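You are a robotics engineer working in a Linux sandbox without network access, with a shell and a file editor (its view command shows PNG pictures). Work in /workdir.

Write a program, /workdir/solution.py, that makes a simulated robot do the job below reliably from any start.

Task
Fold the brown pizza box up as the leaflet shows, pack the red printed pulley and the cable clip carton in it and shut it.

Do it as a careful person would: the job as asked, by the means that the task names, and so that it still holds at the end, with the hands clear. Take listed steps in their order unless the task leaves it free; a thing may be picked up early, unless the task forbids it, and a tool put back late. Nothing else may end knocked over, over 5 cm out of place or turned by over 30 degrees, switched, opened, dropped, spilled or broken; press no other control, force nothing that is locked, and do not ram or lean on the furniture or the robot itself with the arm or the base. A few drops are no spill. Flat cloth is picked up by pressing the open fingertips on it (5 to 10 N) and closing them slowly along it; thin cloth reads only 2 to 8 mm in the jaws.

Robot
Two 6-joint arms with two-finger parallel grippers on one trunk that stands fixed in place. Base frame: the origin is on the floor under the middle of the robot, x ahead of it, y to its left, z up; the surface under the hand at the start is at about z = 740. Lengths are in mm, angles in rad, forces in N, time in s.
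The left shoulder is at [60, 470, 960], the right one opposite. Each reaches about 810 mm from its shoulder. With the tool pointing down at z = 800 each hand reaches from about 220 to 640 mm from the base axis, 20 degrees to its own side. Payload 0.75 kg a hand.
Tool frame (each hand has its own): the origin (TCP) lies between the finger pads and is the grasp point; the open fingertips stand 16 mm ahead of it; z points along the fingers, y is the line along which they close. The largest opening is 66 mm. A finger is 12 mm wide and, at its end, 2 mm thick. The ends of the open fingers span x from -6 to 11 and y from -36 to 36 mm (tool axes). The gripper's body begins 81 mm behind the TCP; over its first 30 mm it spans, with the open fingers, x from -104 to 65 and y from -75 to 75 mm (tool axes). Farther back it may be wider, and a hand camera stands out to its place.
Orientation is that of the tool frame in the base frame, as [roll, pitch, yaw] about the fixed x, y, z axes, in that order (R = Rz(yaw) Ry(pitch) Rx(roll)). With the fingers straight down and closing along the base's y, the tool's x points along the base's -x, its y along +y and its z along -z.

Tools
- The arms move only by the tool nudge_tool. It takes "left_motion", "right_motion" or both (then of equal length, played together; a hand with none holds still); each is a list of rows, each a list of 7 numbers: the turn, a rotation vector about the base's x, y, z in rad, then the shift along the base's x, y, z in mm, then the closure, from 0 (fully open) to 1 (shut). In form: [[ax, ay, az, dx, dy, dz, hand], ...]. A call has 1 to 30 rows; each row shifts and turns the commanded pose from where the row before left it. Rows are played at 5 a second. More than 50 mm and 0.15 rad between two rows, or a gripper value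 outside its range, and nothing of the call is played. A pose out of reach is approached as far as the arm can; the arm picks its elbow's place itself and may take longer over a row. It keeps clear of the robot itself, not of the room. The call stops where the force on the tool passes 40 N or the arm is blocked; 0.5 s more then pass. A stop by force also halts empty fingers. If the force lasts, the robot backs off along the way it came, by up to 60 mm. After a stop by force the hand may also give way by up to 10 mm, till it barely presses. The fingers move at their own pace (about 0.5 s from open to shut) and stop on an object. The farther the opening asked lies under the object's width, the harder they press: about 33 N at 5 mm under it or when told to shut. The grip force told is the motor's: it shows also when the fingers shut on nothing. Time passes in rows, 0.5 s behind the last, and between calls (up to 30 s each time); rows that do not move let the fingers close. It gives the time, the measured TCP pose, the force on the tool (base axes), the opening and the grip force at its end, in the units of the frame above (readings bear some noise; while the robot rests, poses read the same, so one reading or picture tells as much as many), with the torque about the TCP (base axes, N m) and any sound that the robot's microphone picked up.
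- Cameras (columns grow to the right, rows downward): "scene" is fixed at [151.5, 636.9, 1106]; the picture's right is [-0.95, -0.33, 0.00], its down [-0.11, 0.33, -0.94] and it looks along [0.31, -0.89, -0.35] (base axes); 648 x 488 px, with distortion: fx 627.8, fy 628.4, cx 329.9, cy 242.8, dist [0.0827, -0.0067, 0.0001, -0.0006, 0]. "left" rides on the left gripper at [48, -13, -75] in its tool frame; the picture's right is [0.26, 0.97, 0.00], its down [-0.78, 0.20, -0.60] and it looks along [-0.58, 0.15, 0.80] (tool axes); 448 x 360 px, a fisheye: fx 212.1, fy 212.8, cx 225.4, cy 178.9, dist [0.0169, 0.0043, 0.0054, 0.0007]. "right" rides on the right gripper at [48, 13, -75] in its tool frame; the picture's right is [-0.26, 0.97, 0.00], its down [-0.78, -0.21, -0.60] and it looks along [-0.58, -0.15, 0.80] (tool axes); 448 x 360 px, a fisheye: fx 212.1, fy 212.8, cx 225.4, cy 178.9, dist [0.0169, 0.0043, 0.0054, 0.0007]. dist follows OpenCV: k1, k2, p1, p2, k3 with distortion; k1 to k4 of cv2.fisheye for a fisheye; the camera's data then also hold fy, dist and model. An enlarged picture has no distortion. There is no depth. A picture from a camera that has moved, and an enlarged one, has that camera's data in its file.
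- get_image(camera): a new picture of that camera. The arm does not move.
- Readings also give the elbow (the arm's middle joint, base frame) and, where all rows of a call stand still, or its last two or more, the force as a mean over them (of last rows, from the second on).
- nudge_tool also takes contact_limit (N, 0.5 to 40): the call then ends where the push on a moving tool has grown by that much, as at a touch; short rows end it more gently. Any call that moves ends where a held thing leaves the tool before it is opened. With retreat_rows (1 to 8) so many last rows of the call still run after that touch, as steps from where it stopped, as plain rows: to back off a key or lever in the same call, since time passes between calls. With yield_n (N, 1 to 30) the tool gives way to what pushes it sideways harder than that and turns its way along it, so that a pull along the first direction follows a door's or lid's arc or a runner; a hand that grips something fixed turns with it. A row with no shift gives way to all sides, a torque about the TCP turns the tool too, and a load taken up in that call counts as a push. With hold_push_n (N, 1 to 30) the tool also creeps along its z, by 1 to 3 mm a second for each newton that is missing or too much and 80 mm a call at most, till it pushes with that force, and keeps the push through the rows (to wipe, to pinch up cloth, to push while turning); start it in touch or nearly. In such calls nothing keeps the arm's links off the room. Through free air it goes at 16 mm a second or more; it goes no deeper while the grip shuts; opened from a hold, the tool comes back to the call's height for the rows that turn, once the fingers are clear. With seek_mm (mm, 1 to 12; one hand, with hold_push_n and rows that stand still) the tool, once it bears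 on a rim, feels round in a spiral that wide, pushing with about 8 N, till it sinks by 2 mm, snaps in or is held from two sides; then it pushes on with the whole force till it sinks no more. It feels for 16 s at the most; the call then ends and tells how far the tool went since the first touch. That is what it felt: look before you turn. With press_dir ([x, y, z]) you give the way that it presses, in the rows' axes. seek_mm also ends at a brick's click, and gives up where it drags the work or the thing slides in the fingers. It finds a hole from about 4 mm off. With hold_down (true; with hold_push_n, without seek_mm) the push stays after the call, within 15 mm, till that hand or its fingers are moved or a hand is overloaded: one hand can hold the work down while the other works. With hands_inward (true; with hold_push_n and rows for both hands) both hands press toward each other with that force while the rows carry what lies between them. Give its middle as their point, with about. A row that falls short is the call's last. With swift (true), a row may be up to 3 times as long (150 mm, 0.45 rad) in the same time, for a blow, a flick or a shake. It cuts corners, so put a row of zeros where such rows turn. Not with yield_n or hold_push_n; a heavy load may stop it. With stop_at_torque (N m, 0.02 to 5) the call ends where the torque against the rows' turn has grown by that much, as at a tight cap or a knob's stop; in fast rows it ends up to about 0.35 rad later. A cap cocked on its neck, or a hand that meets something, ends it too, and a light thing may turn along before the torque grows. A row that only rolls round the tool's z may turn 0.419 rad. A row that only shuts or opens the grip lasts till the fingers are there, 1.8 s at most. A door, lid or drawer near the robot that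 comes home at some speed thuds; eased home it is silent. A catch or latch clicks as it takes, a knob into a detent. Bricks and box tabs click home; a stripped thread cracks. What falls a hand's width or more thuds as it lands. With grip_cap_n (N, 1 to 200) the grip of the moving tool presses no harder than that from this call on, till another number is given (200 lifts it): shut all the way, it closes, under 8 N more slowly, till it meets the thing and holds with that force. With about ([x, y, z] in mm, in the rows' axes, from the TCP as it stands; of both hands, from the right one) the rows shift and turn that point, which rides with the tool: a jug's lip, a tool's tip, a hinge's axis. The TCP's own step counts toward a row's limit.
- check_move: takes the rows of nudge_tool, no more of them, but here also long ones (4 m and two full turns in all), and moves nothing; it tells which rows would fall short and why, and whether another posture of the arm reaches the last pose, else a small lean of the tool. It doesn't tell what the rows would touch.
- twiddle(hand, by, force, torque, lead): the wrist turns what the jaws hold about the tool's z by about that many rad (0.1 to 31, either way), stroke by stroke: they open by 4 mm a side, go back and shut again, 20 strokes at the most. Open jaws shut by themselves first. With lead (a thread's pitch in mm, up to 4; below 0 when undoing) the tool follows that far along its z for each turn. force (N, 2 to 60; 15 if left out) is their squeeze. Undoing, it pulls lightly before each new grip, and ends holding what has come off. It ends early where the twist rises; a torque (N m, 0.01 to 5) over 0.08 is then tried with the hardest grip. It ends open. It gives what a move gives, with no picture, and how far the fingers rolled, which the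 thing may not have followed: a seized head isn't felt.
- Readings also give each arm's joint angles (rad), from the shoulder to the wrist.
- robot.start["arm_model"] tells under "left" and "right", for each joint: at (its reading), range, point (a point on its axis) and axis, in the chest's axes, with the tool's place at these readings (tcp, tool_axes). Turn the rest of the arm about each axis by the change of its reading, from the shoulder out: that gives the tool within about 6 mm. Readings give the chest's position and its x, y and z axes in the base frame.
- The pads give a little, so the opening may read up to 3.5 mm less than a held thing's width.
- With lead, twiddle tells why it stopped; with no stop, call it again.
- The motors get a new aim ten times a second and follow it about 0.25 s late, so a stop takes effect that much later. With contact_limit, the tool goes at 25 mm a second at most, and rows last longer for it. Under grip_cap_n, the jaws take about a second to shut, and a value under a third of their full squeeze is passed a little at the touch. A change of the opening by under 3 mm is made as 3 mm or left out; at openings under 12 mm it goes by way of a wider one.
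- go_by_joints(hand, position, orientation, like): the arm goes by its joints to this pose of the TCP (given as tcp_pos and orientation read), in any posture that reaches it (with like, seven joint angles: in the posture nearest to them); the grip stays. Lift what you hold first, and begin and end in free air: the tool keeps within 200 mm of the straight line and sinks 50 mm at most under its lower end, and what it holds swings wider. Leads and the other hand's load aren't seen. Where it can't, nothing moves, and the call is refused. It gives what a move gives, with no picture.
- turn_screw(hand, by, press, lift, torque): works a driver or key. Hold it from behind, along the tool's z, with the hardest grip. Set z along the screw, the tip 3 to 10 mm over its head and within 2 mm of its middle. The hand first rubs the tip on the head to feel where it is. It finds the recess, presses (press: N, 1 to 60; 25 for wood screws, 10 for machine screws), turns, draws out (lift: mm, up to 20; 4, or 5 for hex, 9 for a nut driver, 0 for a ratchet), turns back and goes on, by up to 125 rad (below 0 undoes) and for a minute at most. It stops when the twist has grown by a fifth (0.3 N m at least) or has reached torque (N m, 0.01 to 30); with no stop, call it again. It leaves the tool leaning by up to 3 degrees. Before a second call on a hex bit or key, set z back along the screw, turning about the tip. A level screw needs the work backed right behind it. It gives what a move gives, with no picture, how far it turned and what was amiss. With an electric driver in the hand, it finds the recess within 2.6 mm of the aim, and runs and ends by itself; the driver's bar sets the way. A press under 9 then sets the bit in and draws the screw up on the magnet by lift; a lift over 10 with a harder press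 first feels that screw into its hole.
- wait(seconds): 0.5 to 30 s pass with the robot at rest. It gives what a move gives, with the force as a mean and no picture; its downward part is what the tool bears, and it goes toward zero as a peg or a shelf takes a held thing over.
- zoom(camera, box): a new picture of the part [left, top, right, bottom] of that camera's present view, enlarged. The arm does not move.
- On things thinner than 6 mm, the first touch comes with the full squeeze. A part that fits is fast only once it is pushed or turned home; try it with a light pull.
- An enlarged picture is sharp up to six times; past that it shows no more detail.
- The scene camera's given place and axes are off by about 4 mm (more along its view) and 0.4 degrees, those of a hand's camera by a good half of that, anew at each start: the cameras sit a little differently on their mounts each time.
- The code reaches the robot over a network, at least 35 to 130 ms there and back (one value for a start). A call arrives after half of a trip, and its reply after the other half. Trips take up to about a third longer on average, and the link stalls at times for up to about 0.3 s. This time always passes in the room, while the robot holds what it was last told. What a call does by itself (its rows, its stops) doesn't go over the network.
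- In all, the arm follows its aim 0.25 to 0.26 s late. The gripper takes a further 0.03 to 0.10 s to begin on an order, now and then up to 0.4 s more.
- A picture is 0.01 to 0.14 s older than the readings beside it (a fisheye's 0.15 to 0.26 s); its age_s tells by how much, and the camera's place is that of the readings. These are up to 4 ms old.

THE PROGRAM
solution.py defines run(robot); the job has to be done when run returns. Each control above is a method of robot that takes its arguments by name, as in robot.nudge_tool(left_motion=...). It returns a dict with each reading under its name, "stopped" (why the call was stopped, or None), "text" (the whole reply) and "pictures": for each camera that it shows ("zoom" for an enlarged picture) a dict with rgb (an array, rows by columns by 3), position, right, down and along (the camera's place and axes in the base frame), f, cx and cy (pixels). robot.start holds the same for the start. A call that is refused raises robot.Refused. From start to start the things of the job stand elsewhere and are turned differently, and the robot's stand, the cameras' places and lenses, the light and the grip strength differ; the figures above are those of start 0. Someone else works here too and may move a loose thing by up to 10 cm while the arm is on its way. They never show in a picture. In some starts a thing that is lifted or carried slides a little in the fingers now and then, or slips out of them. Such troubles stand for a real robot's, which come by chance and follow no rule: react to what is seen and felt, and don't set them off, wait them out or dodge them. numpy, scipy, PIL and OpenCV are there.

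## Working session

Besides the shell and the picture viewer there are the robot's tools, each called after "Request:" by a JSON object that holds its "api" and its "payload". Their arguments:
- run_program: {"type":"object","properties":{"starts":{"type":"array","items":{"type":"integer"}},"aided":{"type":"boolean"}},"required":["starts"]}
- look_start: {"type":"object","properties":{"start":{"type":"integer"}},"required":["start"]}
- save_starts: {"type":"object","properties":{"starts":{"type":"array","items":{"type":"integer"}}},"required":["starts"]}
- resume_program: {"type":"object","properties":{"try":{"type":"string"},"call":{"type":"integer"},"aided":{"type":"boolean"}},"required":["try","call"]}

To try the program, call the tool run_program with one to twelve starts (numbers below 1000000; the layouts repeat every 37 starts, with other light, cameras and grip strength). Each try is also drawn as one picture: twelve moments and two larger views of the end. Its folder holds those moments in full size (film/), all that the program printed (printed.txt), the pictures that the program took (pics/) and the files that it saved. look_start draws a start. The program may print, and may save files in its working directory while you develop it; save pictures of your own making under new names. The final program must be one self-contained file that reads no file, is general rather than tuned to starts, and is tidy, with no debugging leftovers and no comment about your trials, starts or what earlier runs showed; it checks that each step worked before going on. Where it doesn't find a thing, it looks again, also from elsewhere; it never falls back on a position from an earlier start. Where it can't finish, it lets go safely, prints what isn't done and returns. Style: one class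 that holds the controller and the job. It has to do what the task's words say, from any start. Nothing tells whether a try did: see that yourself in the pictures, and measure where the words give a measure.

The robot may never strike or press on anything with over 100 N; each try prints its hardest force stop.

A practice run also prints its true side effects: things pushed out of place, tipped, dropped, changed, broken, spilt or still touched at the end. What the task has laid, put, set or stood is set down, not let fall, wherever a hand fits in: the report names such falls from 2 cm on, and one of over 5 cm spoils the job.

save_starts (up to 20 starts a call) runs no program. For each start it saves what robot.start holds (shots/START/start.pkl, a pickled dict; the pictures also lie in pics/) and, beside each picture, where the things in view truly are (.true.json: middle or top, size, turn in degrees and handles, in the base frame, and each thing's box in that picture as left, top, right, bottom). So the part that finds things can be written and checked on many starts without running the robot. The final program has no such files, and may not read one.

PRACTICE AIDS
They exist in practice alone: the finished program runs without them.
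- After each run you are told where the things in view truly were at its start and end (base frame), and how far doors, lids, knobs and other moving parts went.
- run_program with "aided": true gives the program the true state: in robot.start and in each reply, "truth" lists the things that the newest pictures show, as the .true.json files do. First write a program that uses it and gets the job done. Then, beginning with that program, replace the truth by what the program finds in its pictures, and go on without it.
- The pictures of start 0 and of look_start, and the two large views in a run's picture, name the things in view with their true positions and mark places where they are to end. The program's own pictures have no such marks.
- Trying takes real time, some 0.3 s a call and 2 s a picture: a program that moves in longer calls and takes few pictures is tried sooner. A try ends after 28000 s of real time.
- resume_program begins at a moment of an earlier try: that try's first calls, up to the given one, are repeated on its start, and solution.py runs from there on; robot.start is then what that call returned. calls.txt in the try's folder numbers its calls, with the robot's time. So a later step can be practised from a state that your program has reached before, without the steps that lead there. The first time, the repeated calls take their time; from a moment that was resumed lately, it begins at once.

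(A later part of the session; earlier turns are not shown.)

```bash
cd /workdir/dev; cat p1_head.py p2_motion.py
```

```text
"""Fold the pizza box as its leaflet shows, pack the pulley and the carton, and shut it.

Lengths are in mm, forces in N. The box frame has its origin under the middle of the box's floor,
X toward the far side wall and Y toward the front wall.
"""
import re
from contextlib import suppress
from itertools import product
from types import SimpleNamespace

import cv2
import numpy as np
from scipy.spatial.transform import Rotation

HANDS = ("left", "right")
OTHER = {"left": "right", "right": "left"}
OUTWARD = {"left": 1, "right": -1}
TABLE = 740.0
CARD = 2.6
EX, EY, EZ = np.eye(3)

# The arms: joints in use, their dead band from friction (rad) and their stiffness (N mm / rad).
JOINTS = [0, 1, 3, 4, 5, 6]
DEAD_BAND = np.array([3.0, 11.5, 7.0, 3.0, 4.0, 2.0]) * 1e-3
STIFFNESS = np.array([65.0, 240.0, 380.0, 50.0, 120.0, 40.0]) * 1e3
SPAN = 66.0
TIP = np.array([4.0, 0.0, 16.0])
HOLD, SHOVE = 23.0, 15.0
GOOD_FIT = 0.55


def mirrored(half):
    return half + [(-x, y) for x, y in reversed(half)]


# The blank lying flat: panel -> parent, a point of its crease, the axis that folds it up, its outline.
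PANELS = {
    "floor": (None, (0, 0), EZ, mirrored([(81.5, -86.6), (81.5, 86.6)])),
    "front": ("floor", (0, 86.6), EX, mirrored([(81.5, 86.6), (81.5, 135.6)])),
    "rim": ("front", (0, 135.6), EX, mirrored([(78.7, 135.6), (78.7, 142.5)])),
    "inner": ("rim", (0, 142.5), EX, mirrored([(78.7, 142.5), (75.5, 189.1), (61.5, 189.1), (60, 192),
                                               (28.5, 192), (27, 189.1)])),
    "back": ("floor", (0, -86.6), -EX, mirrored([(81.5, -135.7), (81.5, -86.6)])),
    "lid": ("back", (0, -135.7), -EX, mirrored([(77.4, -298.7), (77.4, -135.7)])),
    "flap": ("lid", (0, -298.7), -EX, mirrored([(60.5, -339), (72, -298.7)])),
}
SIDES = {"near": -1, "far": 1}
for _side, _sign in SIDES.items():
    for _part, _parent, _crease, _axis, _outline in (
        ("wall", "floor", (81.5, 0), -_sign * EY, [(81.5, -83.3), (130.5, -83.3), (130.5, 83.3), (81.5, 83.3)]),
        ("front ear", _side + " wall", (0, 83.3), EX,
         [(84.5, 83.3), (128.5, 83.3), (128.5, 122.3), (118, 142.6), (84.5, 142.6)]),
        ("back ear", _side + " wall", (0, -83.3), -EX,
         [(84.5, -140.3), (118.5, -140.3), (128.5, -120.5), (128.5, -83.3), (84.5, -83.3)]),
        ("wing", "lid", (77.4, 0), -_sign * EY,
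         [(77.4, -290.9), (118, -276.4), (118, -187.4), (110, -171), (100, -156), (89, -146.5), (77.4, -141.8)]),
    ):
        PANELS[f"{_side} {_part}"] = (_parent, (_sign * _crease[0], _crease[1]), _axis,
                                      [(_sign * x, y) for x, y in _outline][::_sign])

# The things to pack: the colour channel that marks them, their outline, the part of their top that lacks
# that colour, their width in the jaws and their place along Y in the box.
ITEM_HEIGHT = 17.0
ITEMS = {
    "carton": SimpleNamespace(channel=2, levels=(0.1, 0.35), outline=mirrored([(21, -35), (21, 35)]),
                              plain=[(-21, -35), (7, -35), (7, 35), (-21, 35)], width=42, slot=-33),
    "pulley": SimpleNamespace(channel=0, levels=(0.55, 0.85), plain=None, width=48, slot=36,
                              outline=[(24 * np.cos(a), 24 * np.sin(a)) for a in np.arange(16) * np.pi / 8]),
}

# The estimate: the box's x, y and yaw, each crease's angle, and for each hand the offsets of its joints
# and of its camera on the mount. The last six numbers take up the play of the arm in a single picture.
CREASE = {name: 2 + index for index, name in enumerate(PANELS) if index}
OFFSETS = {"left": slice(17, 23), "right": slice(29, 35)}
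MOUNT = {"left": slice(23, 29), "right": slice(35, 41)}
PLAY = slice(41, 47)


class Trouble(Exception):
    """A step that can't be finished."""


def unit(v):
    v = np.asarray(v, float)
    return v / np.linalg.norm(v)


def spin(vector):
    return cv2.Rodrigues(np.asarray(vector, float))[0]


def turn(axis, degrees):
    return spin(np.asarray(axis, float) * np.radians(degrees))


def rotvec(matrix):
    return Rotation.from_matrix(matrix).as_rotvec()


def frame(rotation=np.eye(3), position=(0, 0, 0)):
    pose = np.eye(4)
    pose[:3, :3], pose[:3, 3] = rotation, position
    return pose


def carry(pose, points):
    return np.asarray(points, float) @ pose[:3, :3].T + pose[:3, 3]


def nudged(pose, twist):
    return frame(spin(twist[3:]) @ pose[:3, :3], pose[:3, 3] + twist[:3])


def raised(waypoint, height):
    return SimpleNamespace(**{**vars(waypoint), "pose": nudged(waypoint.pose, np.r_[height * EZ, 0, 0, 0])})


def twist_between(a, b):
    return np.r_[b[:3, 3] - a[:3, 3], rotvec(b[:3, :3] @ a[:3, :3].T)]


def attitude(yaw, lean_x=0.0, lean_y=0.0):
    """Fingers down, closing along Y turned by yaw, the wrist leaning toward +X and +Y (degrees)."""
    return turn(EX, -lean_y) @ turn(EY, lean_x) @ turn(EZ, yaw) @ np.diag([-1.0, 1.0, -1.0])


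def project(lens, points):
    """Pixels of points given in the axes of a fisheye camera."""
    radius = np.hypot(points[..., 0], points[..., 1]) + 1e-9
    angle = np.arctan2(radius, points[..., 2])
    bent = angle * np.polyval([*lens["dist"][3::-1], 1], angle ** 2) / radius
    return points[..., :2] * bent[..., None] * (lens["f"], lens["fy"]) + (lens["cx"], lens["cy"])


def sample(image, pixels):
    pixels = np.clip(pixels, -9, 2000).astype(np.float32)
    return cv2.remap(image, pixels[..., 0], pixels[..., 1], cv2.INTER_LINEAR)


def strongest_step(image, usable, pixels, normals, reach, least, most=np.inf):
    """Along each normal, how far off the image drops most steeply, and whether that is a clear edge."""
    offsets = np.arange(-reach - 2, reach + 2.01, 0.5)
    line = pixels[:, None] + normals[:, None] * offsets[:, None]
    values, valid = sample(image, line), sample(usable, line) > 0.99
    drop = (values[:, :-6] - values[:, 6:]) * (valid[:, :-6] & valid[:, 3:-3] & valid[:, 6:])
    drop[drop > most] = 0
    nearness = 1 - 0.3 * (offsets[4:-4] / reach) ** 2
    best, row = (drop[:, 1:-1] * nearness).argmax(1) + 1, np.arange(len(pixels))
    before, peak, after = drop[row, best - 1], drop[row, best], drop[row, best + 1]
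    fine = np.clip(0.25 * (before - after) / np.minimum(before - 2 * peak + after, -1e-6), -0.5, 0.5)
    return offsets[best + 3] + fine, (peak > least) & (before > 0) & (after > 0)


def climb(score, start, steps, scales):
    """Step each number up and down, in ever smaller steps, as long as the score grows."""
    best, value = np.array(start, float), score(start)
    for scale in scales:
        for _ in range(8):
            before = value
            for step in np.diag(steps)[np.flatnonzero(steps)] * scale:
                for trial in (best + step, best - step):
                    gained = score(trial)
                    if gained > value:
                        best, value = trial, gained
                        break
            if value == before:
                break
    return best


def painted(shape, polygons):
    mask = np.zeros(shape, np.uint8)
    for polygon in np.round(polygons * 8).astype(np.int32):
        cv2.fillPoly(mask, [polygon], 1, shift=3)
    return mask


def ring(outline, count=48):
    """A fixed number of points round an outline, its corners among them."""
    corners = np.array([*outline, outline[0]], float)
    steps = np.minimum(np.arange(count) / (count // len(outline)), len(outline))
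    return np.column_stack([np.interp(steps, np.arange(len(corners)), values) for values in corners.T])


def along_outline(outline, step):
    """Points along a counter-clockwise outline, with their tangents and outward normals."""
    outline, found = np.array(outline, float), []
    for a, b in zip(outline, np.roll(outline, -1, 0)):
        length = np.linalg.norm(b - a)
        if length > 8:
            count, (tx, ty) = max(1, int(length / step)), (b - a) / length
            for share in (np.arange(count) + 0.5) / count:
                found.append([[*(a + (b - a) * share), CARD / 2], [tx, ty, 0], [ty, -tx, 0]])
    return np.array(found).reshape(-1, 3, 3)


GROUND = frame(position=TABLE * EZ)
RINGS = {name: ring(panel[3]) for name, panel in PANELS.items()}
EDGES = {name: along_outline(panel[3], 6) for name, panel in PANELS.items()}


class Job:
    def __init__(self, robot):
        self.robot = robot
        self.reading = robot.start
        self.arms = {hand: self.make_arm(hand) for hand in HANDS}
        self.start_estimate()
        self.bearing, self.clicks, self.locked, self.room, self.doubts = np.zeros(3), 0, False, None, []
        for hand, arm in self.arms.items():
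            arm.goal = self.pose(hand)

    # ------------------------------------------------------------------ the arms

    def make_arm(self, hand):
        model, chest = self.reading["arm_model"][hand], np.array(self.reading["chest position"])
        axes = np.array(model["axis"])[JOINTS]
        home = np.array(model["at"])[JOINTS]
        tool = Rotation.from_matrix(np.array(model["tool_axes"]).T).as_matrix()
        return SimpleNamespace(
            home=home, limits=np.array(model["range"])[JOINTS], points=np.array(model["point"])[JOINTS] + chest,
            axes=axes / np.linalg.norm(axes, axis=1)[:, None], tool=frame(tool, np.array(model["tcp"]) + chest),
            joints=home, command=self.read_pose(hand), goal=None, heading=np.zeros(6), bias=np.zeros(6),
            push=np.zeros(3), width=SPAN)

    def read_pose(self, hand):
        rotation = Rotation.from_euler("xyz", self.reading[hand + "_orientation"]).as_matrix()
        return frame(rotation, self.reading[hand + "_tcp_pos"])

    def read_joints(self, hand):
        return np.array(self.reading[hand + "_joint angles"])[JOINTS]

    def force(self, hand):
        return np.array(self.reading[hand + "_force"])

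    def opening(self, hand):
        return self.reading[hand + "_gripper_width"]

    def forward(self, hand, joints):
        """The tool's pose and Jacobian at these joint angles."""
        arm, pose, axes, points = self.arms[hand], np.eye(4), [], []
        for axis, point, angle in zip(arm.axes, arm.points, joints - arm.home):
            axes.append(pose[:3, :3] @ axis)
            points.append(carry(pose, point))
            rotation = spin(axis * angle)
            pose = pose @ frame(rotation, point - rotation @ point)
        pose, axes = pose @ arm.tool, np.array(axes)
        return pose, np.vstack([np.cross(axes, pose[:3, 3] - points).T, axes.T])

    def inverse(self, hand, pose, joints):
        """Joint angles for a pose, sought from the given ones; their Jacobian; what is missing in mm."""
        scale = np.array([1, 1, 1, 200, 200, 200.0])
        for _ in range(30):
            now, jacobian = self.forward(hand, joints)
            error = twist_between(now, pose) * scale
            if np.abs(error).max() < 0.02:
                break
            weighted = jacobian * scale[:, None]
            step = np.linalg.solve(weighted.T @ weighted + 9 * np.eye(6), weighted.T @ error)
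            joints = joints + step * min(1, 0.3 / np.abs(step).max())
        return joints, jacobian, np.abs(error).max()

    def pose(self, hand):
        """Where the tool truly is, by its reading and the offsets found for its joints."""
        jacobian = self.forward(hand, self.read_joints(hand))[1]
        return nudged(self.read_pose(hand), jacobian @ self.joint_offsets(hand))

    def tip(self, hand, finger=0):
        """A fingertip (finger -1 or 1), or the point between both, in the box frame."""
        point = TIP + EY * finger * self.opening(hand) / 2
        return carry(np.linalg.inv(self.box_frame()) @ self.pose(hand), point)

    def aim(self, point, rotation, width=0.0, finger=0, stride=45.0, push=(0, 0, 0), base=None):
        """A waypoint that brings a fingertip to a point of the box frame, pushing with a force."""
        base = self.box_frame() if base is None else base
        position = np.asarray(point, float) - rotation @ (TIP + EY * finger * width / 2)
        return SimpleNamespace(pose=base @ frame(rotation, position), width=width, stride=stride,
                               push=base[:3, :3] @ np.asarray(push, float))

    def shifted(self, hand, shift=(0, 0, 0), width=None, stride=45.0, push=(0, 0, 0)):
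        """A waypoint at the hand's present goal, shifted along the box frame's axes."""
        arm, axes = self.arms[hand], self.box_frame()[:3, :3]
        return SimpleNamespace(pose=nudged(arm.goal, np.r_[axes @ shift, 0, 0, 0]), stride=stride,
                               width=arm.width if width is None else width, push=axes @ np.asarray(push, float))

    def rows_for(self, hand, waypoints):
        """The rows that take a hand through the waypoints, each with the arm's state after it."""
        arm, rows = SimpleNamespace(**vars(self.arms[hand])), []
        for point in waypoints:
            start, start_push, way = arm.goal, arm.push, twist_between(arm.goal, point.pose)
            count = int(max(1, np.ceil(np.linalg.norm(way[:3]) / point.stride - 0.01),
                            np.ceil(np.linalg.norm(way[3:]) / 0.13)))
            for share in np.arange(1, count + 1) / count:
                pose = nudged(start, way * share)
                joints, jacobian, missing = self.inverse(hand, pose, arm.joints)
                if missing > 3 or (joints < arm.limits[:, 0]).any() or (joints > arm.limits[:, 1]).any():
                    raise Trouble(f"the {hand} hand can't reach {pose[:3, 3].round()}")
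                arm.heading = np.clip(arm.heading + (joints - arm.joints) / 0.0015, -1, 1)
                arm.joints, arm.goal, arm.push = joints, pose, start_push + (point.push - start_push) * share
                lead = arm.bias + DEAD_BAND * arm.heading - self.joint_offsets(hand) + jacobian[:3].T @ arm.push / STIFFNESS
                command = self.forward(hand, joints + lead)[0] @ np.linalg.inv(self.forward(hand, joints)[0]) @ pose
                step = twist_between(arm.command, command)
                parts = int(max(1, np.ceil(np.linalg.norm(step[:3]) / 49.5), np.ceil(np.linalg.norm(step[3:]) / 0.148)))
                for _ in range(parts):
                    arm.command, arm.width = nudged(arm.command, step / parts), point.width
                    row = [*(step[3:] / parts), *(step[:3] / parts), 1 - point.width / SPAN]
                    rows.append(([float(value) for value in row], dict(vars(arm))))
        return rows

    def move(self, tracks, free=False, **options):
        """Play waypoints (hand -> list) together. A hand that ends in free air learns how far it sags."""
        plans = {hand: self.rows_for(hand, waypoints) for hand, waypoints in tracks.items()}
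        count = max(map(len, plans.values()))
        for plan in plans.values():
            plan += [([0.0] * 6 + plan[-1][0][6:], plan[-1][1])] * (count - len(plan))
        for first in range(0, count, 30):
            motion = {hand + "_motion": [row for row, _ in plan[first:first + 30]] for hand, plan in plans.items()}
            try:
                self.reading = self.robot.nudge_tool(**motion, **options)
            except self.robot.Refused as refusal:
                raise Trouble(f"a move was refused: {refusal}") from refusal
            for hand, plan in plans.items():
                vars(self.arms[hand]).update(plan[:first + 30][-1][1])
            self.clicks += self.reading["text"].count("click")
            if self.reading["stopped"]:
                for hand in HANDS:
                    self.start_afresh(hand)
                raise Trouble(self.reading["stopped"])
            shortfall = max(map(float, re.findall(r"short by ([\d.]+) mm", self.reading["text"])), default=0)
            if shortfall > 5 + max(np.linalg.norm(self.arms[hand].push) for hand in tracks):
                raise Trouble("a hand fell short of its way")
        for hand in tracks if free else ():
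            if np.linalg.norm(self.force(hand)) < 12:
                self.learn_sag(hand)

    def start_afresh(self, hand):
        """After a stop the robot's command is the measured pose."""
        arm = self.arms[hand]
        arm.command, arm.goal, arm.joints = self.read_pose(hand), self.pose(hand), self.read_joints(hand)
        arm.heading, arm.push = np.zeros(6), np.zeros(3)

    def learn_sag(self, hand):
        arm = self.arms[hand]
        jacobian = self.forward(hand, arm.joints)[1] * np.array([1, 1, 1, 200, 200, 200.0])[:, None]
        error = twist_between(self.pose(hand), arm.goal) * [1, 1, 1, 200, 200, 200]
        arm.bias = arm.bias + 0.7 * np.linalg.solve(jacobian.T @ jacobian + 900 * np.eye(6), jacobian.T @ error)

    def lag(self, hand):
        """How far the tool is from its goal, along the box frame's axes."""
        return self.box_frame()[:3, :3].T @ (self.pose(hand)[:3, 3] - self.arms[hand].goal[:3, 3])

    def touch_down(self, hand, height, push, finger=0):
        """Lower a fingertip onto a surface at about this height of the box frame and keep pushing on it."""
        arm, before, feel = self.arms[hand], self.force(hand)[2], (0, 0, -4)
        slope = np.abs(arm.goal[2, 0]) * 8.5
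        gap = self.tip(hand, finger)[2] - self.lag(hand)[2] - height - slope - 1
        self.move({hand: [self.shifted(hand, (0, 0, -gap), stride=12), self.shifted(hand, (0, 0, -gap), push=feel)]})
        for _ in range(8):
            if self.force(hand)[2] - before > 5:
                arm.goal, arm.joints, arm.heading = self.pose(hand), self.read_joints(hand), np.zeros(6)
                self.move({hand: [self.shifted(hand, push=-push * EZ)] * 4})
                return self.tip(hand, finger)[2]
            self.move({hand: [self.shifted(hand, (0, 0, -2), push=feel)]})
        raise Trouble(f"the {hand} hand finds nothing to bear on")
```

```bash
cd /workdir/dev; cat p3_vision.py
```

```text
    # ------------------------------------------------------------------ seeing

    def start_estimate(self):
        self.state = np.zeros(47)
        hand = [0.006, 0.008, 0.008, 0.025, 0.025, 0.06] + [2.5] * 3 + [0.004] * 3
        self.spread = np.diag(np.array([1, 1, 1] + [0.05] * 14 + hand + hand + [1] * 6, float) ** 2)

    def joint_offsets(self, hand):
        return self.state[OFFSETS[hand]]

    def box_frame(self, state=None):
        x, y, yaw = (self.state if state is None else state)[:3]
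        return frame(turn(EZ, yaw), (x, y, TABLE))

    def angle(self, panel):
        return self.state[CREASE[panel]]

    def loosen(self, indices, sigmas):
        """Admit that these numbers of the estimate may have changed."""
        indices = np.arange(len(self.state))[indices]
        self.spread[indices, indices] += np.square(sigmas)

    def expect(self, angles, sigma):
        """Take creases to stand at about these angles from now on."""
        for panel, angle in angles.items():
            index = CREASE[panel]
            self.spread[index], self.spread[:, index] = 0, 0
            self.state[index], self.spread[index, index] = angle, sigma ** 2

    def folded(self, state=None, **angles):
        """For each panel, the transform from the flat blank to its place in the box frame."""
        state, poses = self.state if state is None else state, {"floor": np.eye(4)}
        for name, index in CREASE.items():
            parent, crease, axis, _ = PANELS[name]
            rotation, point = turn(axis, angles.get(name, state[index])), np.array([*crease, CARD / 2])
            poses[name] = poses[parent] @ frame(rotation, point - rotation @ point)
        return poses

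    def picture(self, hand):
        """A picture of a hand's camera, with what the fits need of it."""
        shot = self.robot.get_image(camera=hand)["pictures"][hand]
        return self.prepared(hand, shot)

    def prepared(self, hand, shot):
        rgb = shot["rgb"].astype(np.float32) + 4
        bright = rgb.max(2)
        dark = (cv2.GaussianBlur(bright, (0, 0), 1) < 0.36 * np.percentile(bright, 80)).astype(np.uint8)
        dark = cv2.dilate(cv2.morphologyEx(dark, cv2.MORPH_OPEN, np.ones((5, 5))), np.ones((5, 5)))
        axes = Rotation.from_matrix(np.column_stack([shot["right"], shot["down"], shot["along"]])).as_matrix()
        tool = self.read_pose(hand)
        return SimpleNamespace(
            hand=hand, lens=shot, rgb=rgb, tool=tool, mount=np.linalg.inv(tool) @ frame(axes, shot["position"]),
            jacobian=self.forward(hand, self.read_joints(hand))[1], width=self.opening(hand),
            brown=cv2.GaussianBlur(np.log(rgb[..., 0] / rgb[..., 2]), (0, 0), 0.8),
            light=cv2.GaussianBlur(np.log(rgb.mean(2)), (0, 0), 0.6), usable=(1 - dark).astype(np.float32))

    def camera(self, view, state=None):
        """The camera's true pose in the base frame."""
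        state = self.state if state is None else state
        tool = nudged(view.tool, view.jacobian @ state[OFFSETS[view.hand]] + state[PLAY])
        return tool @ nudged(view.mount, state[MOUNT[view.hand]])

    def box_to_camera(self, view, state=None):
        return np.linalg.inv(self.camera(view, state)) @ self.box_frame(state)

    def in_camera(self, view, names, points, state):
        """Points of the flat blank, each on its named panel, in the camera's axes."""
        to_camera, placed = self.box_to_camera(view, state), np.empty_like(points)
        for name, pose in self.folded(state).items():
            placed[names == name] = carry(to_camera @ pose, points[names == name])
        return placed

    def rings(self, state=None, heights=(0, CARD)):
        """The outlines of the panels' faces in the box frame."""
        return np.array([carry(pose, np.c_[RINGS[name], np.full(len(RINGS[name]), height)])
                         for name, pose in self.folded(state).items() for height in heights])

    def box_mask(self, view, state=None):
        """Where the box shows in the picture, by the estimate."""
        pixels = project(view.lens, carry(self.box_to_camera(view, state), self.rings(state)))
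        return painted(view.brown.shape, pixels).astype(np.float32)

    def silhouette(self, view, state):
        """Points of the box's outline against its background: panel, point of the blank, pixel, normal."""
        names = np.concatenate([[name] * len(edges) for name, edges in EDGES.items()])
        points, tangents, outward = np.concatenate(list(EDGES.values())).transpose(1, 0, 2)

        def pixels_of(places):
            return project(view.lens, self.in_camera(view, names, places, state))

        pixels = pixels_of(points)
        normals = (pixels_of(points + tangents) - pixels)[:, ::-1] * (1, -1)
        long_enough = np.linalg.norm(normals, axis=1) > 0.15
        normals /= np.linalg.norm(normals, axis=1)[:, None] + 1e-9
        mask = self.box_mask(view, state)
        normals *= np.where(sample(mask, (pixels + 5 * normals)[None])[0]
                            > sample(mask, (pixels - 5 * normals)[None])[0], -1, 1)[:, None]
        outer_face = np.sign(((pixels_of(points + EZ) - pixels) * normals).sum(1))
        points = points + np.outer(outer_face, EZ) * CARD / 2
        pixels = pixels_of(points)
        across = pixels[:, None] + normals[:, None] * np.array([-3, 2, 4])[:, None]
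        inside, beside, beyond = sample(mask, across).T
        keep = (inside > 0.5) & (beside < 0.1) & (beyond < 0.1) & long_enough & (sample(view.usable, across).min(1) > 0.99)
        return names[keep], points[keep], pixels[keep], normals[keep]

    def fit(self, view, reaches, measure):
        """Refine the estimate on edges that measure(state, reach) finds; returns the share that fits."""
        self.spread[PLAY], self.spread[:, PLAY], self.state[PLAY] = 0, 0, 0
        self.loosen(PLAY, [0.5] * 3 + [0.003] * 3)
        prior, state, knowledge = self.state, self.state.copy(), np.linalg.inv(self.spread)
        steps = np.r_[[0.05] * 17, [1e-4] * 6 + [0.05] * 3 + [1e-4] * 3 + [1e-4] * 6 + [0.05] * 3 + [1e-4] * 3,
                      [0.05] * 3 + [1e-4] * 3]
        active = np.r_[:17, OFFSETS[view.hand], MOUNT[view.hand], PLAY]
        for reach in reaches:
            residuals, expected = measure(state, reach)
            misfit = residuals(state)
            if len(misfit) < 12:
                return 0.0
            slopes = np.zeros((len(misfit), len(state)))
            for index in active:
                slopes[:, index] = (residuals(state + np.eye(len(state))[index] * steps[index]) - misfit) / steps[index]
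            change = np.zeros(len(state))
            for _ in range(5):
                weights = 1 / (1 + ((misfit + slopes @ change) / (reach / 5)) ** 2) / max(1.0, reach / 4) ** 2
                normal = knowledge + slopes.T @ (slopes * weights[:, None])
                change = -np.linalg.solve(normal, slopes.T @ (weights * misfit) + knowledge @ (state - prior))
            state = state + change
        share = np.sum(np.abs(residuals(state)) < 1.2) / expected
        if share > GOOD_FIT:
            self.state, self.spread = state, np.linalg.inv(normal)
        return share

    def fit_box(self, view, reach=12):
        def measure(state, reach):
            names, points, pixels, normals = self.silhouette(view, state)
            if not len(names):
                return lambda _: np.zeros(0), 1
            offsets, clear = strongest_step(view.brown, view.usable, pixels, normals, reach, 0.09, 1.0)
            edges = pixels + normals * offsets[:, None]
            return (lambda trial: ((project(view.lens, self.in_camera(view, names, points, trial)) - edges)
                                   * normals).sum(1)[clear]), len(names)

        self.loosen(OFFSETS[view.hand], [0.001, 0.0015, 0.0015, 0.004, 0.004, 0.006])
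        return self.fit(view, [r for r in (28, 20, 12, 8, 5, 3) if r <= reach], measure)

    def gauge(self, view, panel, angles):
        """Of these angles, the one at which a panel's free edges lie on the picture's edges, and how well they do."""
        _, crease, axis, _ = PANELS[panel]
        edges = EDGES[panel][np.abs((EDGES[panel][:, 0, :2] - crease) @ np.cross(EZ, axis)[:2]) > 8]
        to_camera, scores = self.box_to_camera(view), []
        for angle in angles:
            pose = to_camera @ self.folded(**{panel: angle})[panel]
            pixels, ahead = (project(view.lens, carry(pose, points)) for points in (edges[:, 0], edges[:, 0] + edges[:, 1]))
            normals = (ahead - pixels)[:, ::-1] * (1, -1)
            lengths = np.linalg.norm(normals, axis=1)
            line = pixels[:, None] + (normals / (lengths[:, None] + 1e-9))[:, None] * np.arange(-4, 4.1)[:, None]
            light, brown = sample(view.light, line), sample(view.brown, line)
            step = np.maximum(np.abs(light[:, 3:] - light[:, :-3]) / 0.25, np.abs(brown[:, 3:] - brown[:, :-3]) / 0.2)
            clear = np.clip(step * (1 - (np.arange(6) - 2.5) ** 2 / 25), 0, 1).max(1)
            scores.append(np.sum((clear - 0.45) * np.minimum(lengths, 1.5) * (sample(view.usable, line).min(1) > 0.99)))
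        scores = np.array(scores) / len(edges)
        best = scores.argmax()
        near = (np.abs(angles - angles[best]) < 10) * np.clip(scores - 0.8 * scores[best], 0, None) + 1e-9 * (angles == angles[best])
        return np.average(angles, weights=near), scores[best]

    def fit_fingers(self, view):
        """Find the camera's place on its mount from the outline of the open fingers."""
        back, lines = np.arange(2, 34, 2.0), []
        for sign in (-1, 1):
            half, middle = view.width / 2, (4, sign * (view.width / 2 + 4), -4)
            for x, y, z in ((9 + 0.21 * back, half + 1.2 + 0.46 * back, 16 - back),
                            (-1 - 0.385 * back, half + 0.083 * back, 16 - back),
                            (np.arange(1.0, 8), np.full(7, half), np.full(7, 16))):
                line = np.c_[x, sign * y, z]
                lines.append(np.stack([line, line + (line[1] - line[0]), np.tile(middle, (len(line), 1))]))
        lines = np.concatenate(lines, 1)

        def pixels_of(points, state):
            return project(view.lens, carry(np.linalg.inv(nudged(view.mount, state[MOUNT[view.hand]])), points))

        def measure(state, reach):
            pixels, ahead, inside = pixels_of(lines, state)
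            normals = (ahead - pixels)[:, ::-1] * (1, -1)
            normals *= (np.sign(((pixels - inside) * normals).sum(1)) / np.linalg.norm(normals, axis=1))[:, None]
            level = cv2.GaussianBlur(view.rgb.mean(2), (0, 0), 0.6) / np.percentile(view.rgb.mean(2), 80)
            offsets, clear = strongest_step(-level, np.ones_like(level), pixels, normals, reach, 0.15)
            edges = pixels + normals * offsets[:, None]
            return (lambda trial: ((pixels_of(lines[0], trial) - edges) * normals).sum(1)[clear]), len(pixels)

        return self.fit(view, (12, 8, 5, 3), measure)

    def from_above(self, view, image, height, low, high, cell):
        """An image laid out on a level plane: rows run along the base's x, columns along its y."""
        x, y = np.meshgrid(np.arange(low[0], high[0], cell), np.arange(low[1], high[1], cell), indexing="ij")
        plane = np.stack([x, y, np.full(x.shape, TABLE + height)], -1)
        return sample(image, project(view.lens, carry(np.linalg.inv(self.camera(view)), plane)))

    def table_tint(self, view):
        brown, seen = (self.from_above(view, image, 0, (260, -250), (640, 250), 5) for image in (view.brown, view.usable))
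        return np.percentile(brown[seen > 0.99], 15) if (seen > 0.99).any() else np.median(view.brown)

    def coverage(self, views):
        """A function that tells how well the box at a place, folded as the estimate has it, covers what looks like card."""
        rings, laid_out = self.rings(heights=(0,))[:, ::2], []
        for view in views:
            tint = view.brown - self.table_tint(view)
            evidence = np.clip((tint - 0.2) / 0.1, -1, 1) * view.usable * np.where(tint > 1, -1, 1)
            laid_out.append((view.lens, np.linalg.inv(self.camera(view)), np.ascontiguousarray(evidence[::4, ::4])))
        card = sum(evidence.clip(0).sum() for _, _, evidence in laid_out) + 1

        def score(place):
            box = self.box_frame(place)
            return sum(evidence[painted(evidence.shape, project(lens, carry(to_camera @ box, rings)) / 4) > 0].sum()
                       for lens, to_camera, evidence in laid_out) / card

        return score

    def find_box(self, views, yaws):
        """Search the table for the box at about these yaws, and let the estimate start from the best place."""
        score = self.coverage(views)
        grid = sorted(product(range(260, 541, 40), range(-200, 281, 40), yaws), key=score)
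        self.state[:3] = max((climb(score, place, np.ones(3), (16, 8, 4, 2)) for place in grid[-6:]), key=score)
        self.loosen(slice(0, 3), [40, 40, 10])

    def measure_room(self, views):
        """Where the table's orange edging runs near the robot and to the left, and the caddy stands to the right."""
        low, high, orange, teal = np.array([150, -600]), np.array([620, 560]), 0, 0
        for view in views:
            red, green, blue = np.log(view.rgb).transpose(2, 0, 1)
            edging = (view.brown - self.table_tint(view) > 0.6) & (red - green < 0.6)
            caddy = (green - red > 0.5) & (green - blue > -0.3)
            orange = np.maximum(orange, self.from_above(view, edging * view.usable, 0, low, high, 2))
            teal = np.maximum(teal, self.from_above(view, caddy * view.usable, 0, low, high, 2))
        x, y = np.arange(low[0], high[0], 2), np.arange(low[1], high[1], 2)
        near = x[((orange[:, abs(y) < 350] > 0.5).sum(1) > 12) & (x < 320)]
        left = y[((orange[x > 320] > 0.5).sum(0) > 12) & (y > 100)]
        right = y[((teal > 0.5).sum(0) > 12) & (y < -150)]
        return SimpleNamespace(near=near.max(initial=200), left=left.min(initial=450), right=right.max(initial=-500))

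    def look(self, hand, reach=12):
        """Take a picture and bring the estimate up to date with it."""
        view = self.picture(hand)
        self.loosen(slice(0, 3), [2, 2, 0.7])
        if self.fit_box(view, reach) <= GOOD_FIT:
            raise Trouble("the box does not look as expected")
        return view

    def judge(self, views, guesses, yaws=()):
        """Adopt the guess of crease angles that fits the pictures best and return its index. With yaws, search anew."""
        before, outcomes = (self.state, self.spread), []
        for guess in guesses:
            self.state, self.spread = before[0].copy(), before[1].copy()
            self.expect(guess, 8)
            self.loosen(slice(0, 3), [3, 3, 1.5])
            if len(yaws):
                self.find_box(views, yaws)
            shares = [self.fit_box(view, 28 if len(yaws) else 20) for view in views]
            strayed = max((abs(self.angle(panel) - angle) for panel, angle in guess.items()), default=0)
            merit = np.mean(shares) + 2 * self.coverage(views)(self.state[:3]) - (strayed / 50) ** 2
            outcomes.append((max(shares) > GOOD_FIT, merit, self.state, self.spread))
        best = max(range(len(outcomes)), key=lambda index: outcomes[index][:2])
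        if not outcomes[best][0]:
            self.state, self.spread = before
            raise Trouble("the box does not look as expected")
        self.state, self.spread = outcomes[best][2:]
        return best

    def read_crease(self, view, panel, low, high):
        """A crease's angle, measured anew if the picture shows the panel's edges clearly."""
        angle, clarity = self.gauge(view, panel, np.arange(low, high, 2.0))
        if clarity > 0.22:
            self.expect({panel: angle}, 3)
        return self.angle(panel)

    def find_item(self, view, name, floor=0.0):
        """The best match for a thing to pack in this picture: its quality, and x, y and yaw in the base frame."""
        item, top = ITEMS[name], floor + ITEM_HEIGHT
        tint = np.log(view.rgb[..., item.channel] / np.delete(view.rgb, item.channel, 2).max(2))
        colour = np.clip((cv2.GaussianBlur(tint, (0, 0), 0.7) - item.levels[0]) / np.ptp(item.levels), 0, 1)
        colour = colour * (view.rgb.max(2) > 0.15 * np.percentile(view.rgb, 80))
        evidence = (colour - (1 - colour) * view.usable).astype(np.float32)
        low, eye = np.array([200, -420]), self.camera(view)[:3, 3]
        blobs = cv2.connectedComponentsWithStats((self.from_above(view, evidence, top, low, (780, 420), 2) > 0.2).astype(np.uint8))
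        best = (0.0, None)
        for area, middle in zip(blobs[2][1:, cv2.CC_STAT_AREA] * 4, blobs[3][1:, ::-1] * 2 + low):
            if not 300 < area < 7000:
                continue
            corner = middle - 90
            patch = cv2.morphologyEx(self.from_above(view, evidence, top, corner, corner + 179.5, 1), cv2.MORPH_CLOSE, np.ones((5, 5)))

            def mask_at(place):
                def drawn(outline, depth=0.0):
                    points = np.array(outline) @ turn(EZ, place[2])[:2, :2].T + place[:2]
                    points = points + (eye[:2] - points) * depth / (eye[2] - TABLE - top + depth)
                    return np.round((points - corner)[:, ::-1] * 16).astype(np.int32)

                mask = np.zeros(patch.shape, np.uint8)
                cv2.fillConvexPoly(mask, cv2.convexHull(np.r_[drawn(item.outline), drawn(item.outline, ITEM_HEIGHT)]), 1, shift=4)
                if item.plain:
                    cv2.fillConvexPoly(mask, drawn(item.plain), 0, shift=4)
                return mask > 0

            def score(place):
                return patch[mask_at(place)].sum()

            starts = [np.r_[middle - turn(EZ, yaw)[:2, 0] * 7, yaw] for yaw in range(0, 360, 30)] if item.plain else [np.r_[middle, 0]]
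            steps = np.array([1, 1, 1.5 if item.plain else 0])
            place = max((climb(score, start, steps, (8, 4)) for start in starts), key=score)
            place = climb(score, place, steps, (2, 1, 0.5))
            mask = mask_at(place)
            around = (cv2.dilate(mask.astype(np.uint8), np.ones((25, 25))) > 0) & ~mask
            quality = np.clip(patch[mask], 0, 1).sum() / (mask.sum() + ((patch[around] + 1) / 2).sum())
            best = max(best, (quality, place), key=lambda found: found[0])
        return best
```

```bash
cd /workdir/dev; cat p4_job.py p5_pack.py
```

```text
    # ------------------------------------------------------------------ folding

    def hold(self, hand, point, rotation):
        """Press the card onto the table with a shut hand."""
        self.move({hand: [self.aim((*point, z), rotation) for z in (75, 14)]}, free=True)
        self.touch_down(hand, CARD, 16)
        self.bearing = -16 * EZ
        for force in (HOLD + 6, HOLD):
            self.bearing = self.bearing + self.box_frame()[:3, :3].T @ self.force(hand) - force * EZ
            self.move({hand: [self.shifted(hand, push=self.bearing)] * 4})

    def let_go(self, hand):
        self.move({hand: [self.shifted(hand), self.shifted(hand, (0, 0, 75))]})

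    def leaning(self, hand, places, yaw=-90, least=10):
        """An attitude in the base frame that leans toward the shoulder as far as it takes to reach these places."""
        ways = self.arms[hand].points[0][:2] - np.array(places)[:, :2]
        way = ways[np.linalg.norm(ways, axis=1).argmax()]
        lean = max(least, np.degrees(np.arcsin(np.clip((np.linalg.norm(way) - 550) / 216, 0, 0.62))))
        way = unit(way) if lean > least else unit(way * (0, 1))
        return turn(np.cross(EZ, (*way, 0)), lean) @ attitude(yaw)

    def drag(self, target, spots):
        """Slide the box to x, y and yaw under both hands, which bear on these spots of it."""
        start = self.state[:3].copy()
        distance = np.linalg.norm((target - start) * (1, 1, 3))
        stages = [self.box_frame(place) for place in np.linspace(start, target, int(distance / 12) + 2)]
        paths = {hand: np.array([carry(stage, (*spot, 0)) - TABLE * EZ for stage in stages]) for hand, spot in spots.items()}
        rotations = {hand: self.leaning(hand, path, least=15) for hand, path in paths.items()}
        self.move({hand: [self.aim(path[0] + z * EZ, rotations[hand], base=GROUND) for z in (90, 16)]
                   for hand, path in paths.items()}, free=True)
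        tracks = {}
        for hand, path in paths.items():
            self.touch_down(hand, CARD, 7)
            offset = self.arms[hand].goal[:3, 3] - self.aim(path[0], rotations[hand], base=GROUND).pose[:3, 3]
            pull = 2.5 * (path[-1] - path[0]) / max(np.linalg.norm(path[-1] - path[0]), 10)
            tracks[hand] = [self.aim(point + offset, rotations[hand], push=pull - 7 * EZ, base=GROUND) for point in path[1:]]
            tracks[hand] += [self.aim(path[-1] + offset + z * EZ, rotations[hand], push=-down * EZ, base=GROUND)
                             for z, down in ((0, 5), (0, 5), (6, 0), (40, 0))]
        self.move(tracks)
        self.state[:3] = target
        self.loosen(slice(0, 3), [8, 8, 3])

    def hook(self, panel, hand, level, rotation):
        """The geometry of catching a panel's free edge with one open finger."""
        _, crease, axis, outline = PANELS[panel]
        out = np.cross(EZ, axis)
        root = np.array([*crease, 0]) * np.abs(out) + level * np.abs(axis)
        finger = np.sign(rotation[:, 1] @ out)

        def at(reach, z, inward=0.0, down=0.0, stride=45.0, width=SPAN):
            return self.aim(root + reach * out + z * EZ, rotation, width, finger, stride, -inward * out - down * EZ)

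        def brace(force):
            return self.shifted(OTHER[hand], push=force * out + self.bearing)

        return at, brace, (np.array(outline) @ out[:2]).max() - root @ out, finger

    def crack(self, panel, hand, level, rotation):
        """Shove a flat panel's edge and raise it till its crease gives, so that it stays a little off the table."""
        at, brace, length, finger = self.hook(panel, hand, level, rotation)
        self.move({hand: [at(length - 8, 75), at(length - 8, 20)]}, free=True)
        self.look(hand)
        clearing = [at(length - 8, 11), at(length + 22, 10, stride=8)] if panel.startswith("far") else []
        self.move({hand: clearing + [at(length + 5, 10)]}, free=True)
        ground = self.touch_down(hand, 0, 9, finger)
        self.move({hand: [at(length, ground, SHOVE * share, 6) for share in (0.2, 0.4)]})
        down = np.clip(15 - self.force(hand)[2], 0, 10)
        self.move({hand: [at(length, ground, SHOVE * share, down) for share in (0.7, 1)],
                   OTHER[hand]: [brace(SHOVE * share) for share in (0.35, 0.56)]})
        start, goal, height = self.tip(hand, finger), 0.0, 0.0
        for step in range(7):
            goal += np.clip(0.6 * (0.39 * length - height), 2.5, 8) if step else 0.36 * length
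            self.move({hand: [at(np.sqrt(length ** 2 - height ** 2) - 2, ground + goal, SHOVE, 0, 2.5)]})
            tip = self.tip(hand, finger)
            height = tip[2] - start[2]
            if height > 0.33 * length or np.linalg.norm((tip - start)[:2]) > 12:
                break
        peak = np.arcsin(np.clip(height / length, 0, 0.9))
        easing = ((0.3, 1), (0.5, 0.9), (0.7, 0.7), (0.85, 0.5), (0.9, 0.3), (0.9, 0.1))
        self.move({hand: [at(length * np.cos(peak * (1 - back)), ground + length * np.sin(peak * (1 - back)), share * SHOVE)
                          for back, share in easing] + [at(length + 7, ground + 4)],
                   OTHER[hand]: [brace(0.56 * SHOVE * share) for _, share in easing] + [brace(0)]})
        self.expect({panel: 4}, 3)

    def bend(self, panel, hand, level, rotation, peak, dwell=0):
        """Reach under a panel's raised edge with one open finger and bend it over to the peak angle."""
        at, brace, length, finger = self.hook(panel, hand, level, rotation)
        first = np.radians(self.angle(panel))
        edge, ground = length * np.cos(first), max(length * np.sin(first) - 10, 0)
        above = [at(edge + 10, 75)] if self.tip(hand)[2] > 50 else []
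        self.move({hand: above + [at(edge + 7, max(ground, 10))]}, free=True)
        ground = self.touch_down(hand, 0, 4, finger) if ground < 4 else ground
        reserve = length * np.sin(first) - ground
        self.move({hand: [at(edge, ground, force, 2) for force in (3, 6)]})
        angles = np.linspace(first, np.radians(70), 14)
        forces = np.interp(angles - first, np.radians([0, 15, 35, 55]), [8, 13, 11, 6])
        self.move({hand: [at(length * np.cos(a) - 1, length * np.sin(a) - reserve, force) for a, force in zip(angles, forces)],
                   OTHER[hand]: [brace(0.5 * force) for force in forces]})
        radius = length - 10
        angles = np.radians(np.linspace(75, peak, 8))
        self.move({hand: [at(radius * np.cos(a) + 1.3 * np.sin(a), 1.3 + radius * np.sin(a) - 1.3 * np.cos(a),
                             5 * np.sin(a), -5 * np.cos(a), width=30) for a in angles],
                   OTHER[hand]: [brace(0)]})
        self.dwell(dwell)
        self.move({hand: [at(0, length, width=30), at(30, length + 12, width=30), at(34, length + 40, width=30)]})

    def behind(self, panel, point, angle, rotation, depth, force=0.0, width=0.0, finger=0, **others):
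        """A waypoint at which a finger (0: both, shut), reaching this deep behind a panel, holds it at an angle."""
        pose = self.folded(**{panel: angle}, **others)[panel]
        normal = pose[:3, 2]
        corners = [(x, side * y, -back) for back in (0, depth) for x in (-5 - 0.385 * back, 5 + 0.21 * back)
                   for y in (0.083 * back, 1.2 + 0.46 * back) for side in ([finger] if finger else (-1, 1))]
        standoff = (corners @ rotation.T @ normal).max()
        return self.aim(carry(pose, (*point, -standoff)), rotation, width, finger, push=force * normal)

    def sweep_ear(self, ear, hand, rotation, peak, dwell=4):
        """Push a standing ear inward about its crease, low down so that its wall stays upright."""
        point = np.sign(PANELS[ear][3][0]) * (93, 128)
        finger = np.sign(rotation[0, 1] * point[0])

        def at(angle, force=0.0, width=30):
            return self.behind(ear, point, angle, rotation, 30, force, width, finger)

        start = at(self.angle(ear) - 26, width=48)
        self.move({hand: [raised(start, 60), raised(start, 12)]}, free=True)
        self.move({hand: [at(angle, 1) for angle in np.linspace(self.angle(ear) - 10, peak, 14)]})
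        self.dwell(dwell)
        self.move({hand: [at(peak - 30), at(peak - 60), raised(at(peak - 65), 60)]})
        self.expect({ear: 0.59 * peak}, 6)

    def dwell(self, seconds):
        """Keep a fold held, so that the card sets."""
        for start in range(0, seconds, 30):
            self.reading = self.robot.wait(seconds=min(30, seconds - start))

    def check_grip(self, hand, width, thing):
        if not max(0.8, width - 4) < self.opening(hand) < width + 4:
            raise Trouble(f"the {hand} hand has no proper hold of {thing}")

    def grip_wall(self, hand, level, rotation):
        """Take the near wall between the fingers from above."""
        self.move({hand: [self.aim((-88, level, z), rotation, SPAN) for z in (85, 50)]}, free=True)
        self.move({hand: [self.aim((-88, level, 22), rotation, SPAN)]}, free=True)
        self.move({hand: [self.aim((x, level, 22), rotation, width) for x, width in ((-86, 40), (-83, 20), (-81.5, 0), (-81.5, 0))]})
        self.check_grip(hand, CARD, "the near wall")

    def on_inner(self, x, angles, rotation, width, side, force, reach=178, stride=45.0):
        """A waypoint at which one fingertip bears on the back of the inner wall."""
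        pose = self.folded(front=angles[0], rim=angles[1], inner=angles[2])["inner"]
        return self.aim(carry(pose, (x, reach, 0)), rotation, width, side * np.sign(rotation[1, 1]), stride, force * pose[:3, 2])

    def raise_front(self, place):
        grip, lean, x = attitude(-90, 0, -25), attitude(0, 0, 33), -44
        finger = np.sign(lean[1, 1])
        self.move({"right": [self.aim((-81.5, 0, 50), grip, stride=8),
                             self.aim((-81.5, 0, 50), grip, stride=12, base=self.box_frame(place))]})
        self.state[:3] = place
        self.move({"right": [self.aim((-81.5, 0, 50), grip)],
                   "left": [self.aim((x, 205, z), lean, 44, finger) for z in (90, 18)]}, free=True)
        self.move({"left": [self.aim((x, 202, 11), lean, 44, finger)]}, free=True)
        ground = self.touch_down("left", 0, 3, finger)
        self.move({"left": [self.aim((x, y, ground + 3.5), lean, 44, finger, 5) for y in (200, 178)]})
        self.move({"right": [self.aim((-81.5, 0, 22), grip, stride=5)] + [self.aim((-81.5, 0, 22), grip, push=-15 * EZ)] * 2})
        track = []
        for front in range(10, 91, 3):
            give = np.interp(front, [0, 20, 45], [0, 20, 12])
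            pose = self.folded(front=front, rim=0.6 * give, inner=0.45 * give)["inner"]
            slope = np.radians(max(52, front + 1.05 * give))
            tip = carry(pose, (x, 192, 0)) - np.interp(front, [10, 40], [18, 14]) * np.array([0, np.cos(slope), np.sin(slope)])
            push = np.interp(front, [10, 20, 60], [2.5, 4.5, 3]) * (turn(EX, front + 10) @ EZ)
            track.append(self.aim(tip + ground * EZ, lean, 44, finger, push=push))
        self.move({"left": track})

    def slide_box(self, place):
        """Take the box by its front wall and slide it to x, y and yaw."""
        grip, start = attitude(0), self.state[:3].copy()
        self.move({"left": [self.aim((0, 83, z), grip, 40) for z in (100, 62)]}, free=True)
        self.move({"left": [self.aim((0, 83, 24), grip, 40)] * 3 + [self.aim((0, 83, 24), grip)] * 2})
        self.check_grip("left", 9, "the front wall")
        count = int(np.linalg.norm((place - start) * (1, 1, 3)) / 20) + 2
        stages = [self.box_frame(stage) for stage in np.linspace(start, place, count)]
        self.move({"left": [self.aim((0, 83, 27), grip, base=stage) for stage in stages]
                   + [self.aim((0, 83, 23), grip, base=stages[-1])]})
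        self.state[:3] = place
        self.loosen(slice(0, 3), [5, 5, 3])
        self.move({"left": [self.aim((0, 83, 23), grip, 30)] * 2 + [self.aim((0, 83, 75), grip, 30)]})

    def on_lid(self, back, lid, point, rotation, width=0.0, side=0, force=0.0, along=0.0, off=0.0):
        """A waypoint at which a fingertip bears on the lid's outside, at X and a distance from its crease."""
        pose = self.folded(back=back, lid=lid)["lid"]
        return self.aim(carry(pose, (point[0], -135.7 - point[1], -off)), rotation, width, side * np.sign(rotation[1, 1]),
                        push=pose[:3, :3] @ (0, along, force))

    def against(self, panel, point, rotation, width=0.0, side=0, force=0.0, off=0.0, stride=45.0, **angles):
        """A waypoint at which a fingertip (the one toward side * Y) bears on a panel's outside at these crease angles."""
        pose = self.folded(**angles)[panel]
        return self.aim(carry(pose, (*point, -off)), rotation, width, side * np.sign(rotation[1, 1]), stride, force * pose[:3, 2])

    def raise_back(self):
        """Lift the lid by its flap, pulling it taut so that the back wall's crease gives, then push the wall upright."""
        def on_flap(back, lid, flap, width=0.0, pull=0.0, depth=26):
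            poses = self.folded(back=back, lid=lid, flap=flap)
            return self.aim(carry(poses["flap"], (0, -339 + depth, CARD / 2)), attitude(0, 0, back + lid + flap - 90), width,
                            push=poses["lid"][:3, :3] @ (0, -pull, 0.25 * pull))

        flap = self.angle("flap") + 5
        self.move({"right": [on_flap(0, 0, flap, 30, depth=depth) for depth in (-40, -8)]}, free=True)
        self.move({"right": [on_flap(0, 0, flap, 30)] * 3 + [on_flap(0, 0, flap)] * 2})
        self.check_grip("right", CARD, "the flap")
        lifts = np.arange(2, 52, 4)
        self.move({"right": [on_flap(lift - lid, lid, flap - lift / 3, pull=pull) for lift, lid, pull
                             in zip(lifts, np.interp(lifts, [0, 25, 50], [0, 10, 5]), np.interp(lifts, [0, 14, 38, 50], [0, 9, 9, 3]))]})
        self.dwell(3)

        def under(back, lid, force=0.0, reach=151):
            return self.against("lid", (0, -135.7 - reach), attitude(0, 0, -45 - back / 9), SPAN, -1, force, back=back, lid=lid)

        self.move({"right": [on_flap(back, 1, flap - back / 3) for back in (36, 26, 16)] + [on_flap(16, 1, flap - 12, SPAN)] * 3
                   + [under(4, 0)]})
        self.move({"right": [under(back, 8, 1) for back in range(6, 91, 7)] + [under(90, lid, 2) for lid in (14, 20, 26, 32)]})
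        self.dwell(8)
        self.move({"right": [under(back, lid) for back, lid in ((90, 15), (75, 12), (60, 12), (45, 10))]
                   + [under(45, 10, reach=175), under(45, 5, reach=225)]})

    def astride(self, lid, flap, reach, force=0.0, off=(0, 0)):
        """A waypoint with one fingertip on the lid and the other on its flap, this far from the crease, pushing it in."""
        poses = self.folded(back=89, lid=lid, flap=flap)
        top, front = carry(poses["lid"], (0, -278, -off[0])), carry(poses["flap"], (0, -298.7 - reach, -off[1]))
        _, ahead, up = front - top
        return self.aim((top + front) / 2, attitude(0, 0, np.degrees(np.arctan2(-up, ahead))), np.hypot(ahead, up),
                        push=poses["lid"][:3, :3] @ (0, force, 0))

    # ------------------------------------------------------------------ packing

    def park(self, hand, x=470, y=190, z=150, lean=0, **options):
        """Hold a hand over its own side of the table, with its camera toward the middle."""
        side = OUTWARD[hand]
        self.move({hand: [self.aim((x, side * y, z), attitude(-90 * side, -lean, 0.5 * side * lean), SPAN, base=GROUND)]},
                  free=True, **options)

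    def search(self, name):
        """Look for a thing from one place after another."""
        for place in ((470, 190, 150, 0), (570, 220, 170, 20), (440, 130, 190, 0), (560, 310, 190, 10)):
            found = []
            for hand in HANDS:
                self.park(hand, *place)
                found.append(self.find_item(self.picture(hand), name))
            quality, place = max(found, key=lambda match: match[0])
            if quality > 0.6:
                return place
        raise Trouble(f"the {name} is nowhere to be seen")

    def close_look(self, name, hand, place, rotation):
        """Hover near a thing and find it anew; None if it is not there."""
        aside = 22 * unit(rotation[:2, 0])
        self.move({hand: [self.aim((*(place[:2] + aside), z), rotation, SPAN, base=GROUND) for z in (120, 75)]}, free=True)
        quality, seen = self.find_item(self.picture(hand), name)
        return seen if quality > 0.6 and np.linalg.norm(seen[:2] - place[:2]) < 30 else None

    def draw_near(self, name, hand, place):
        """Press on a thing and slide it to where the hand can take it from straight above."""
        way = place[:2] - self.arms[hand].points[0][:2]
        lean = np.degrees(np.arcsin(np.clip((np.linalg.norm(way) - 560) / 216, 0.1, 0.75)))
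        rotation = turn(EZ, np.degrees(np.arctan2(way[1], way[0]))) @ attitude(0, -lean)
        place = self.close_look(name, hand, place, rotation)
        if place is None:
            return None
        target = np.array([512, OUTWARD[hand] * max(140, OUTWARD[hand] * place[1])])
        self.move({hand: [self.aim((*place[:2], z), rotation, base=GROUND) for z in (50, ITEM_HEIGHT + 10)]}, free=True)
        height = self.touch_down(hand, ITEM_HEIGHT, 6)
        pull = np.r_[2 * unit(target - place[:2]), -6]
        self.move({hand: [self.aim((*target, height), rotation, stride=12, push=pull, base=GROUND)]
                   + [self.aim((*target, height + z), rotation, push=-down * EZ, base=GROUND) for z, down in ((0, 4), (6, 0), (60, 0))]})
        return np.r_[target, place[2]]

    def put_in(self, name, hand, place):
        """Take a thing from straight above and set it down on the box's floor; tells whether it is seen there."""
        item = ITEMS[name]
        for _ in range(2):
            place = self.close_look(name, hand, place, attitude(place[2] % 180 - 90 if item.plain else 0))
            if place is None:
                return False
        grip, inside = attitude(place[2] % 180 - 90 if item.plain else 0), attitude(90)

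        def at(z, width, stride=45.0):
            return self.aim((*place[:2], z), grip, width, stride=stride, base=GROUND)

        self.move({hand: [at(45, SPAN), at(28, SPAN)]}, free=True)
        self.move({hand: [at(5, SPAN, 8)] * 3}, free=True)
        self.move({hand: [at(5, 0)] * 6}, grip_cap_n=20)
        self.check_grip(hand, item.width, "the " + name)
        width = self.opening(hand)
        self.move({hand: [at(20, 0, 8), at(75, 0, 20), self.aim((0, item.slot, 75), inside, stride=25)]}, free=True)
        self.move({hand: [self.aim((0, item.slot, 18), inside, stride=15)]}, free=True)
        self.move({hand: [self.aim((0, item.slot, 3 + CARD), inside, stride=4, push=-2 * EZ)] * 2})
        self.move({hand: [self.shifted(hand, width=width + 14)] * 3 + [self.shifted(hand, (0, 0, 100), width + 14, 20),
                                                                     self.aim((0, item.slot + 15, 110), inside, SPAN)]},
                  free=True, grip_cap_n=200)
        quality, place = self.find_item(self.picture(hand), name, CARD)
        self.park(hand)
        return quality > 0.4 and np.abs(carry(np.linalg.inv(self.box_frame()), (*place[:2], 0))[:2]).max() < 62
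```

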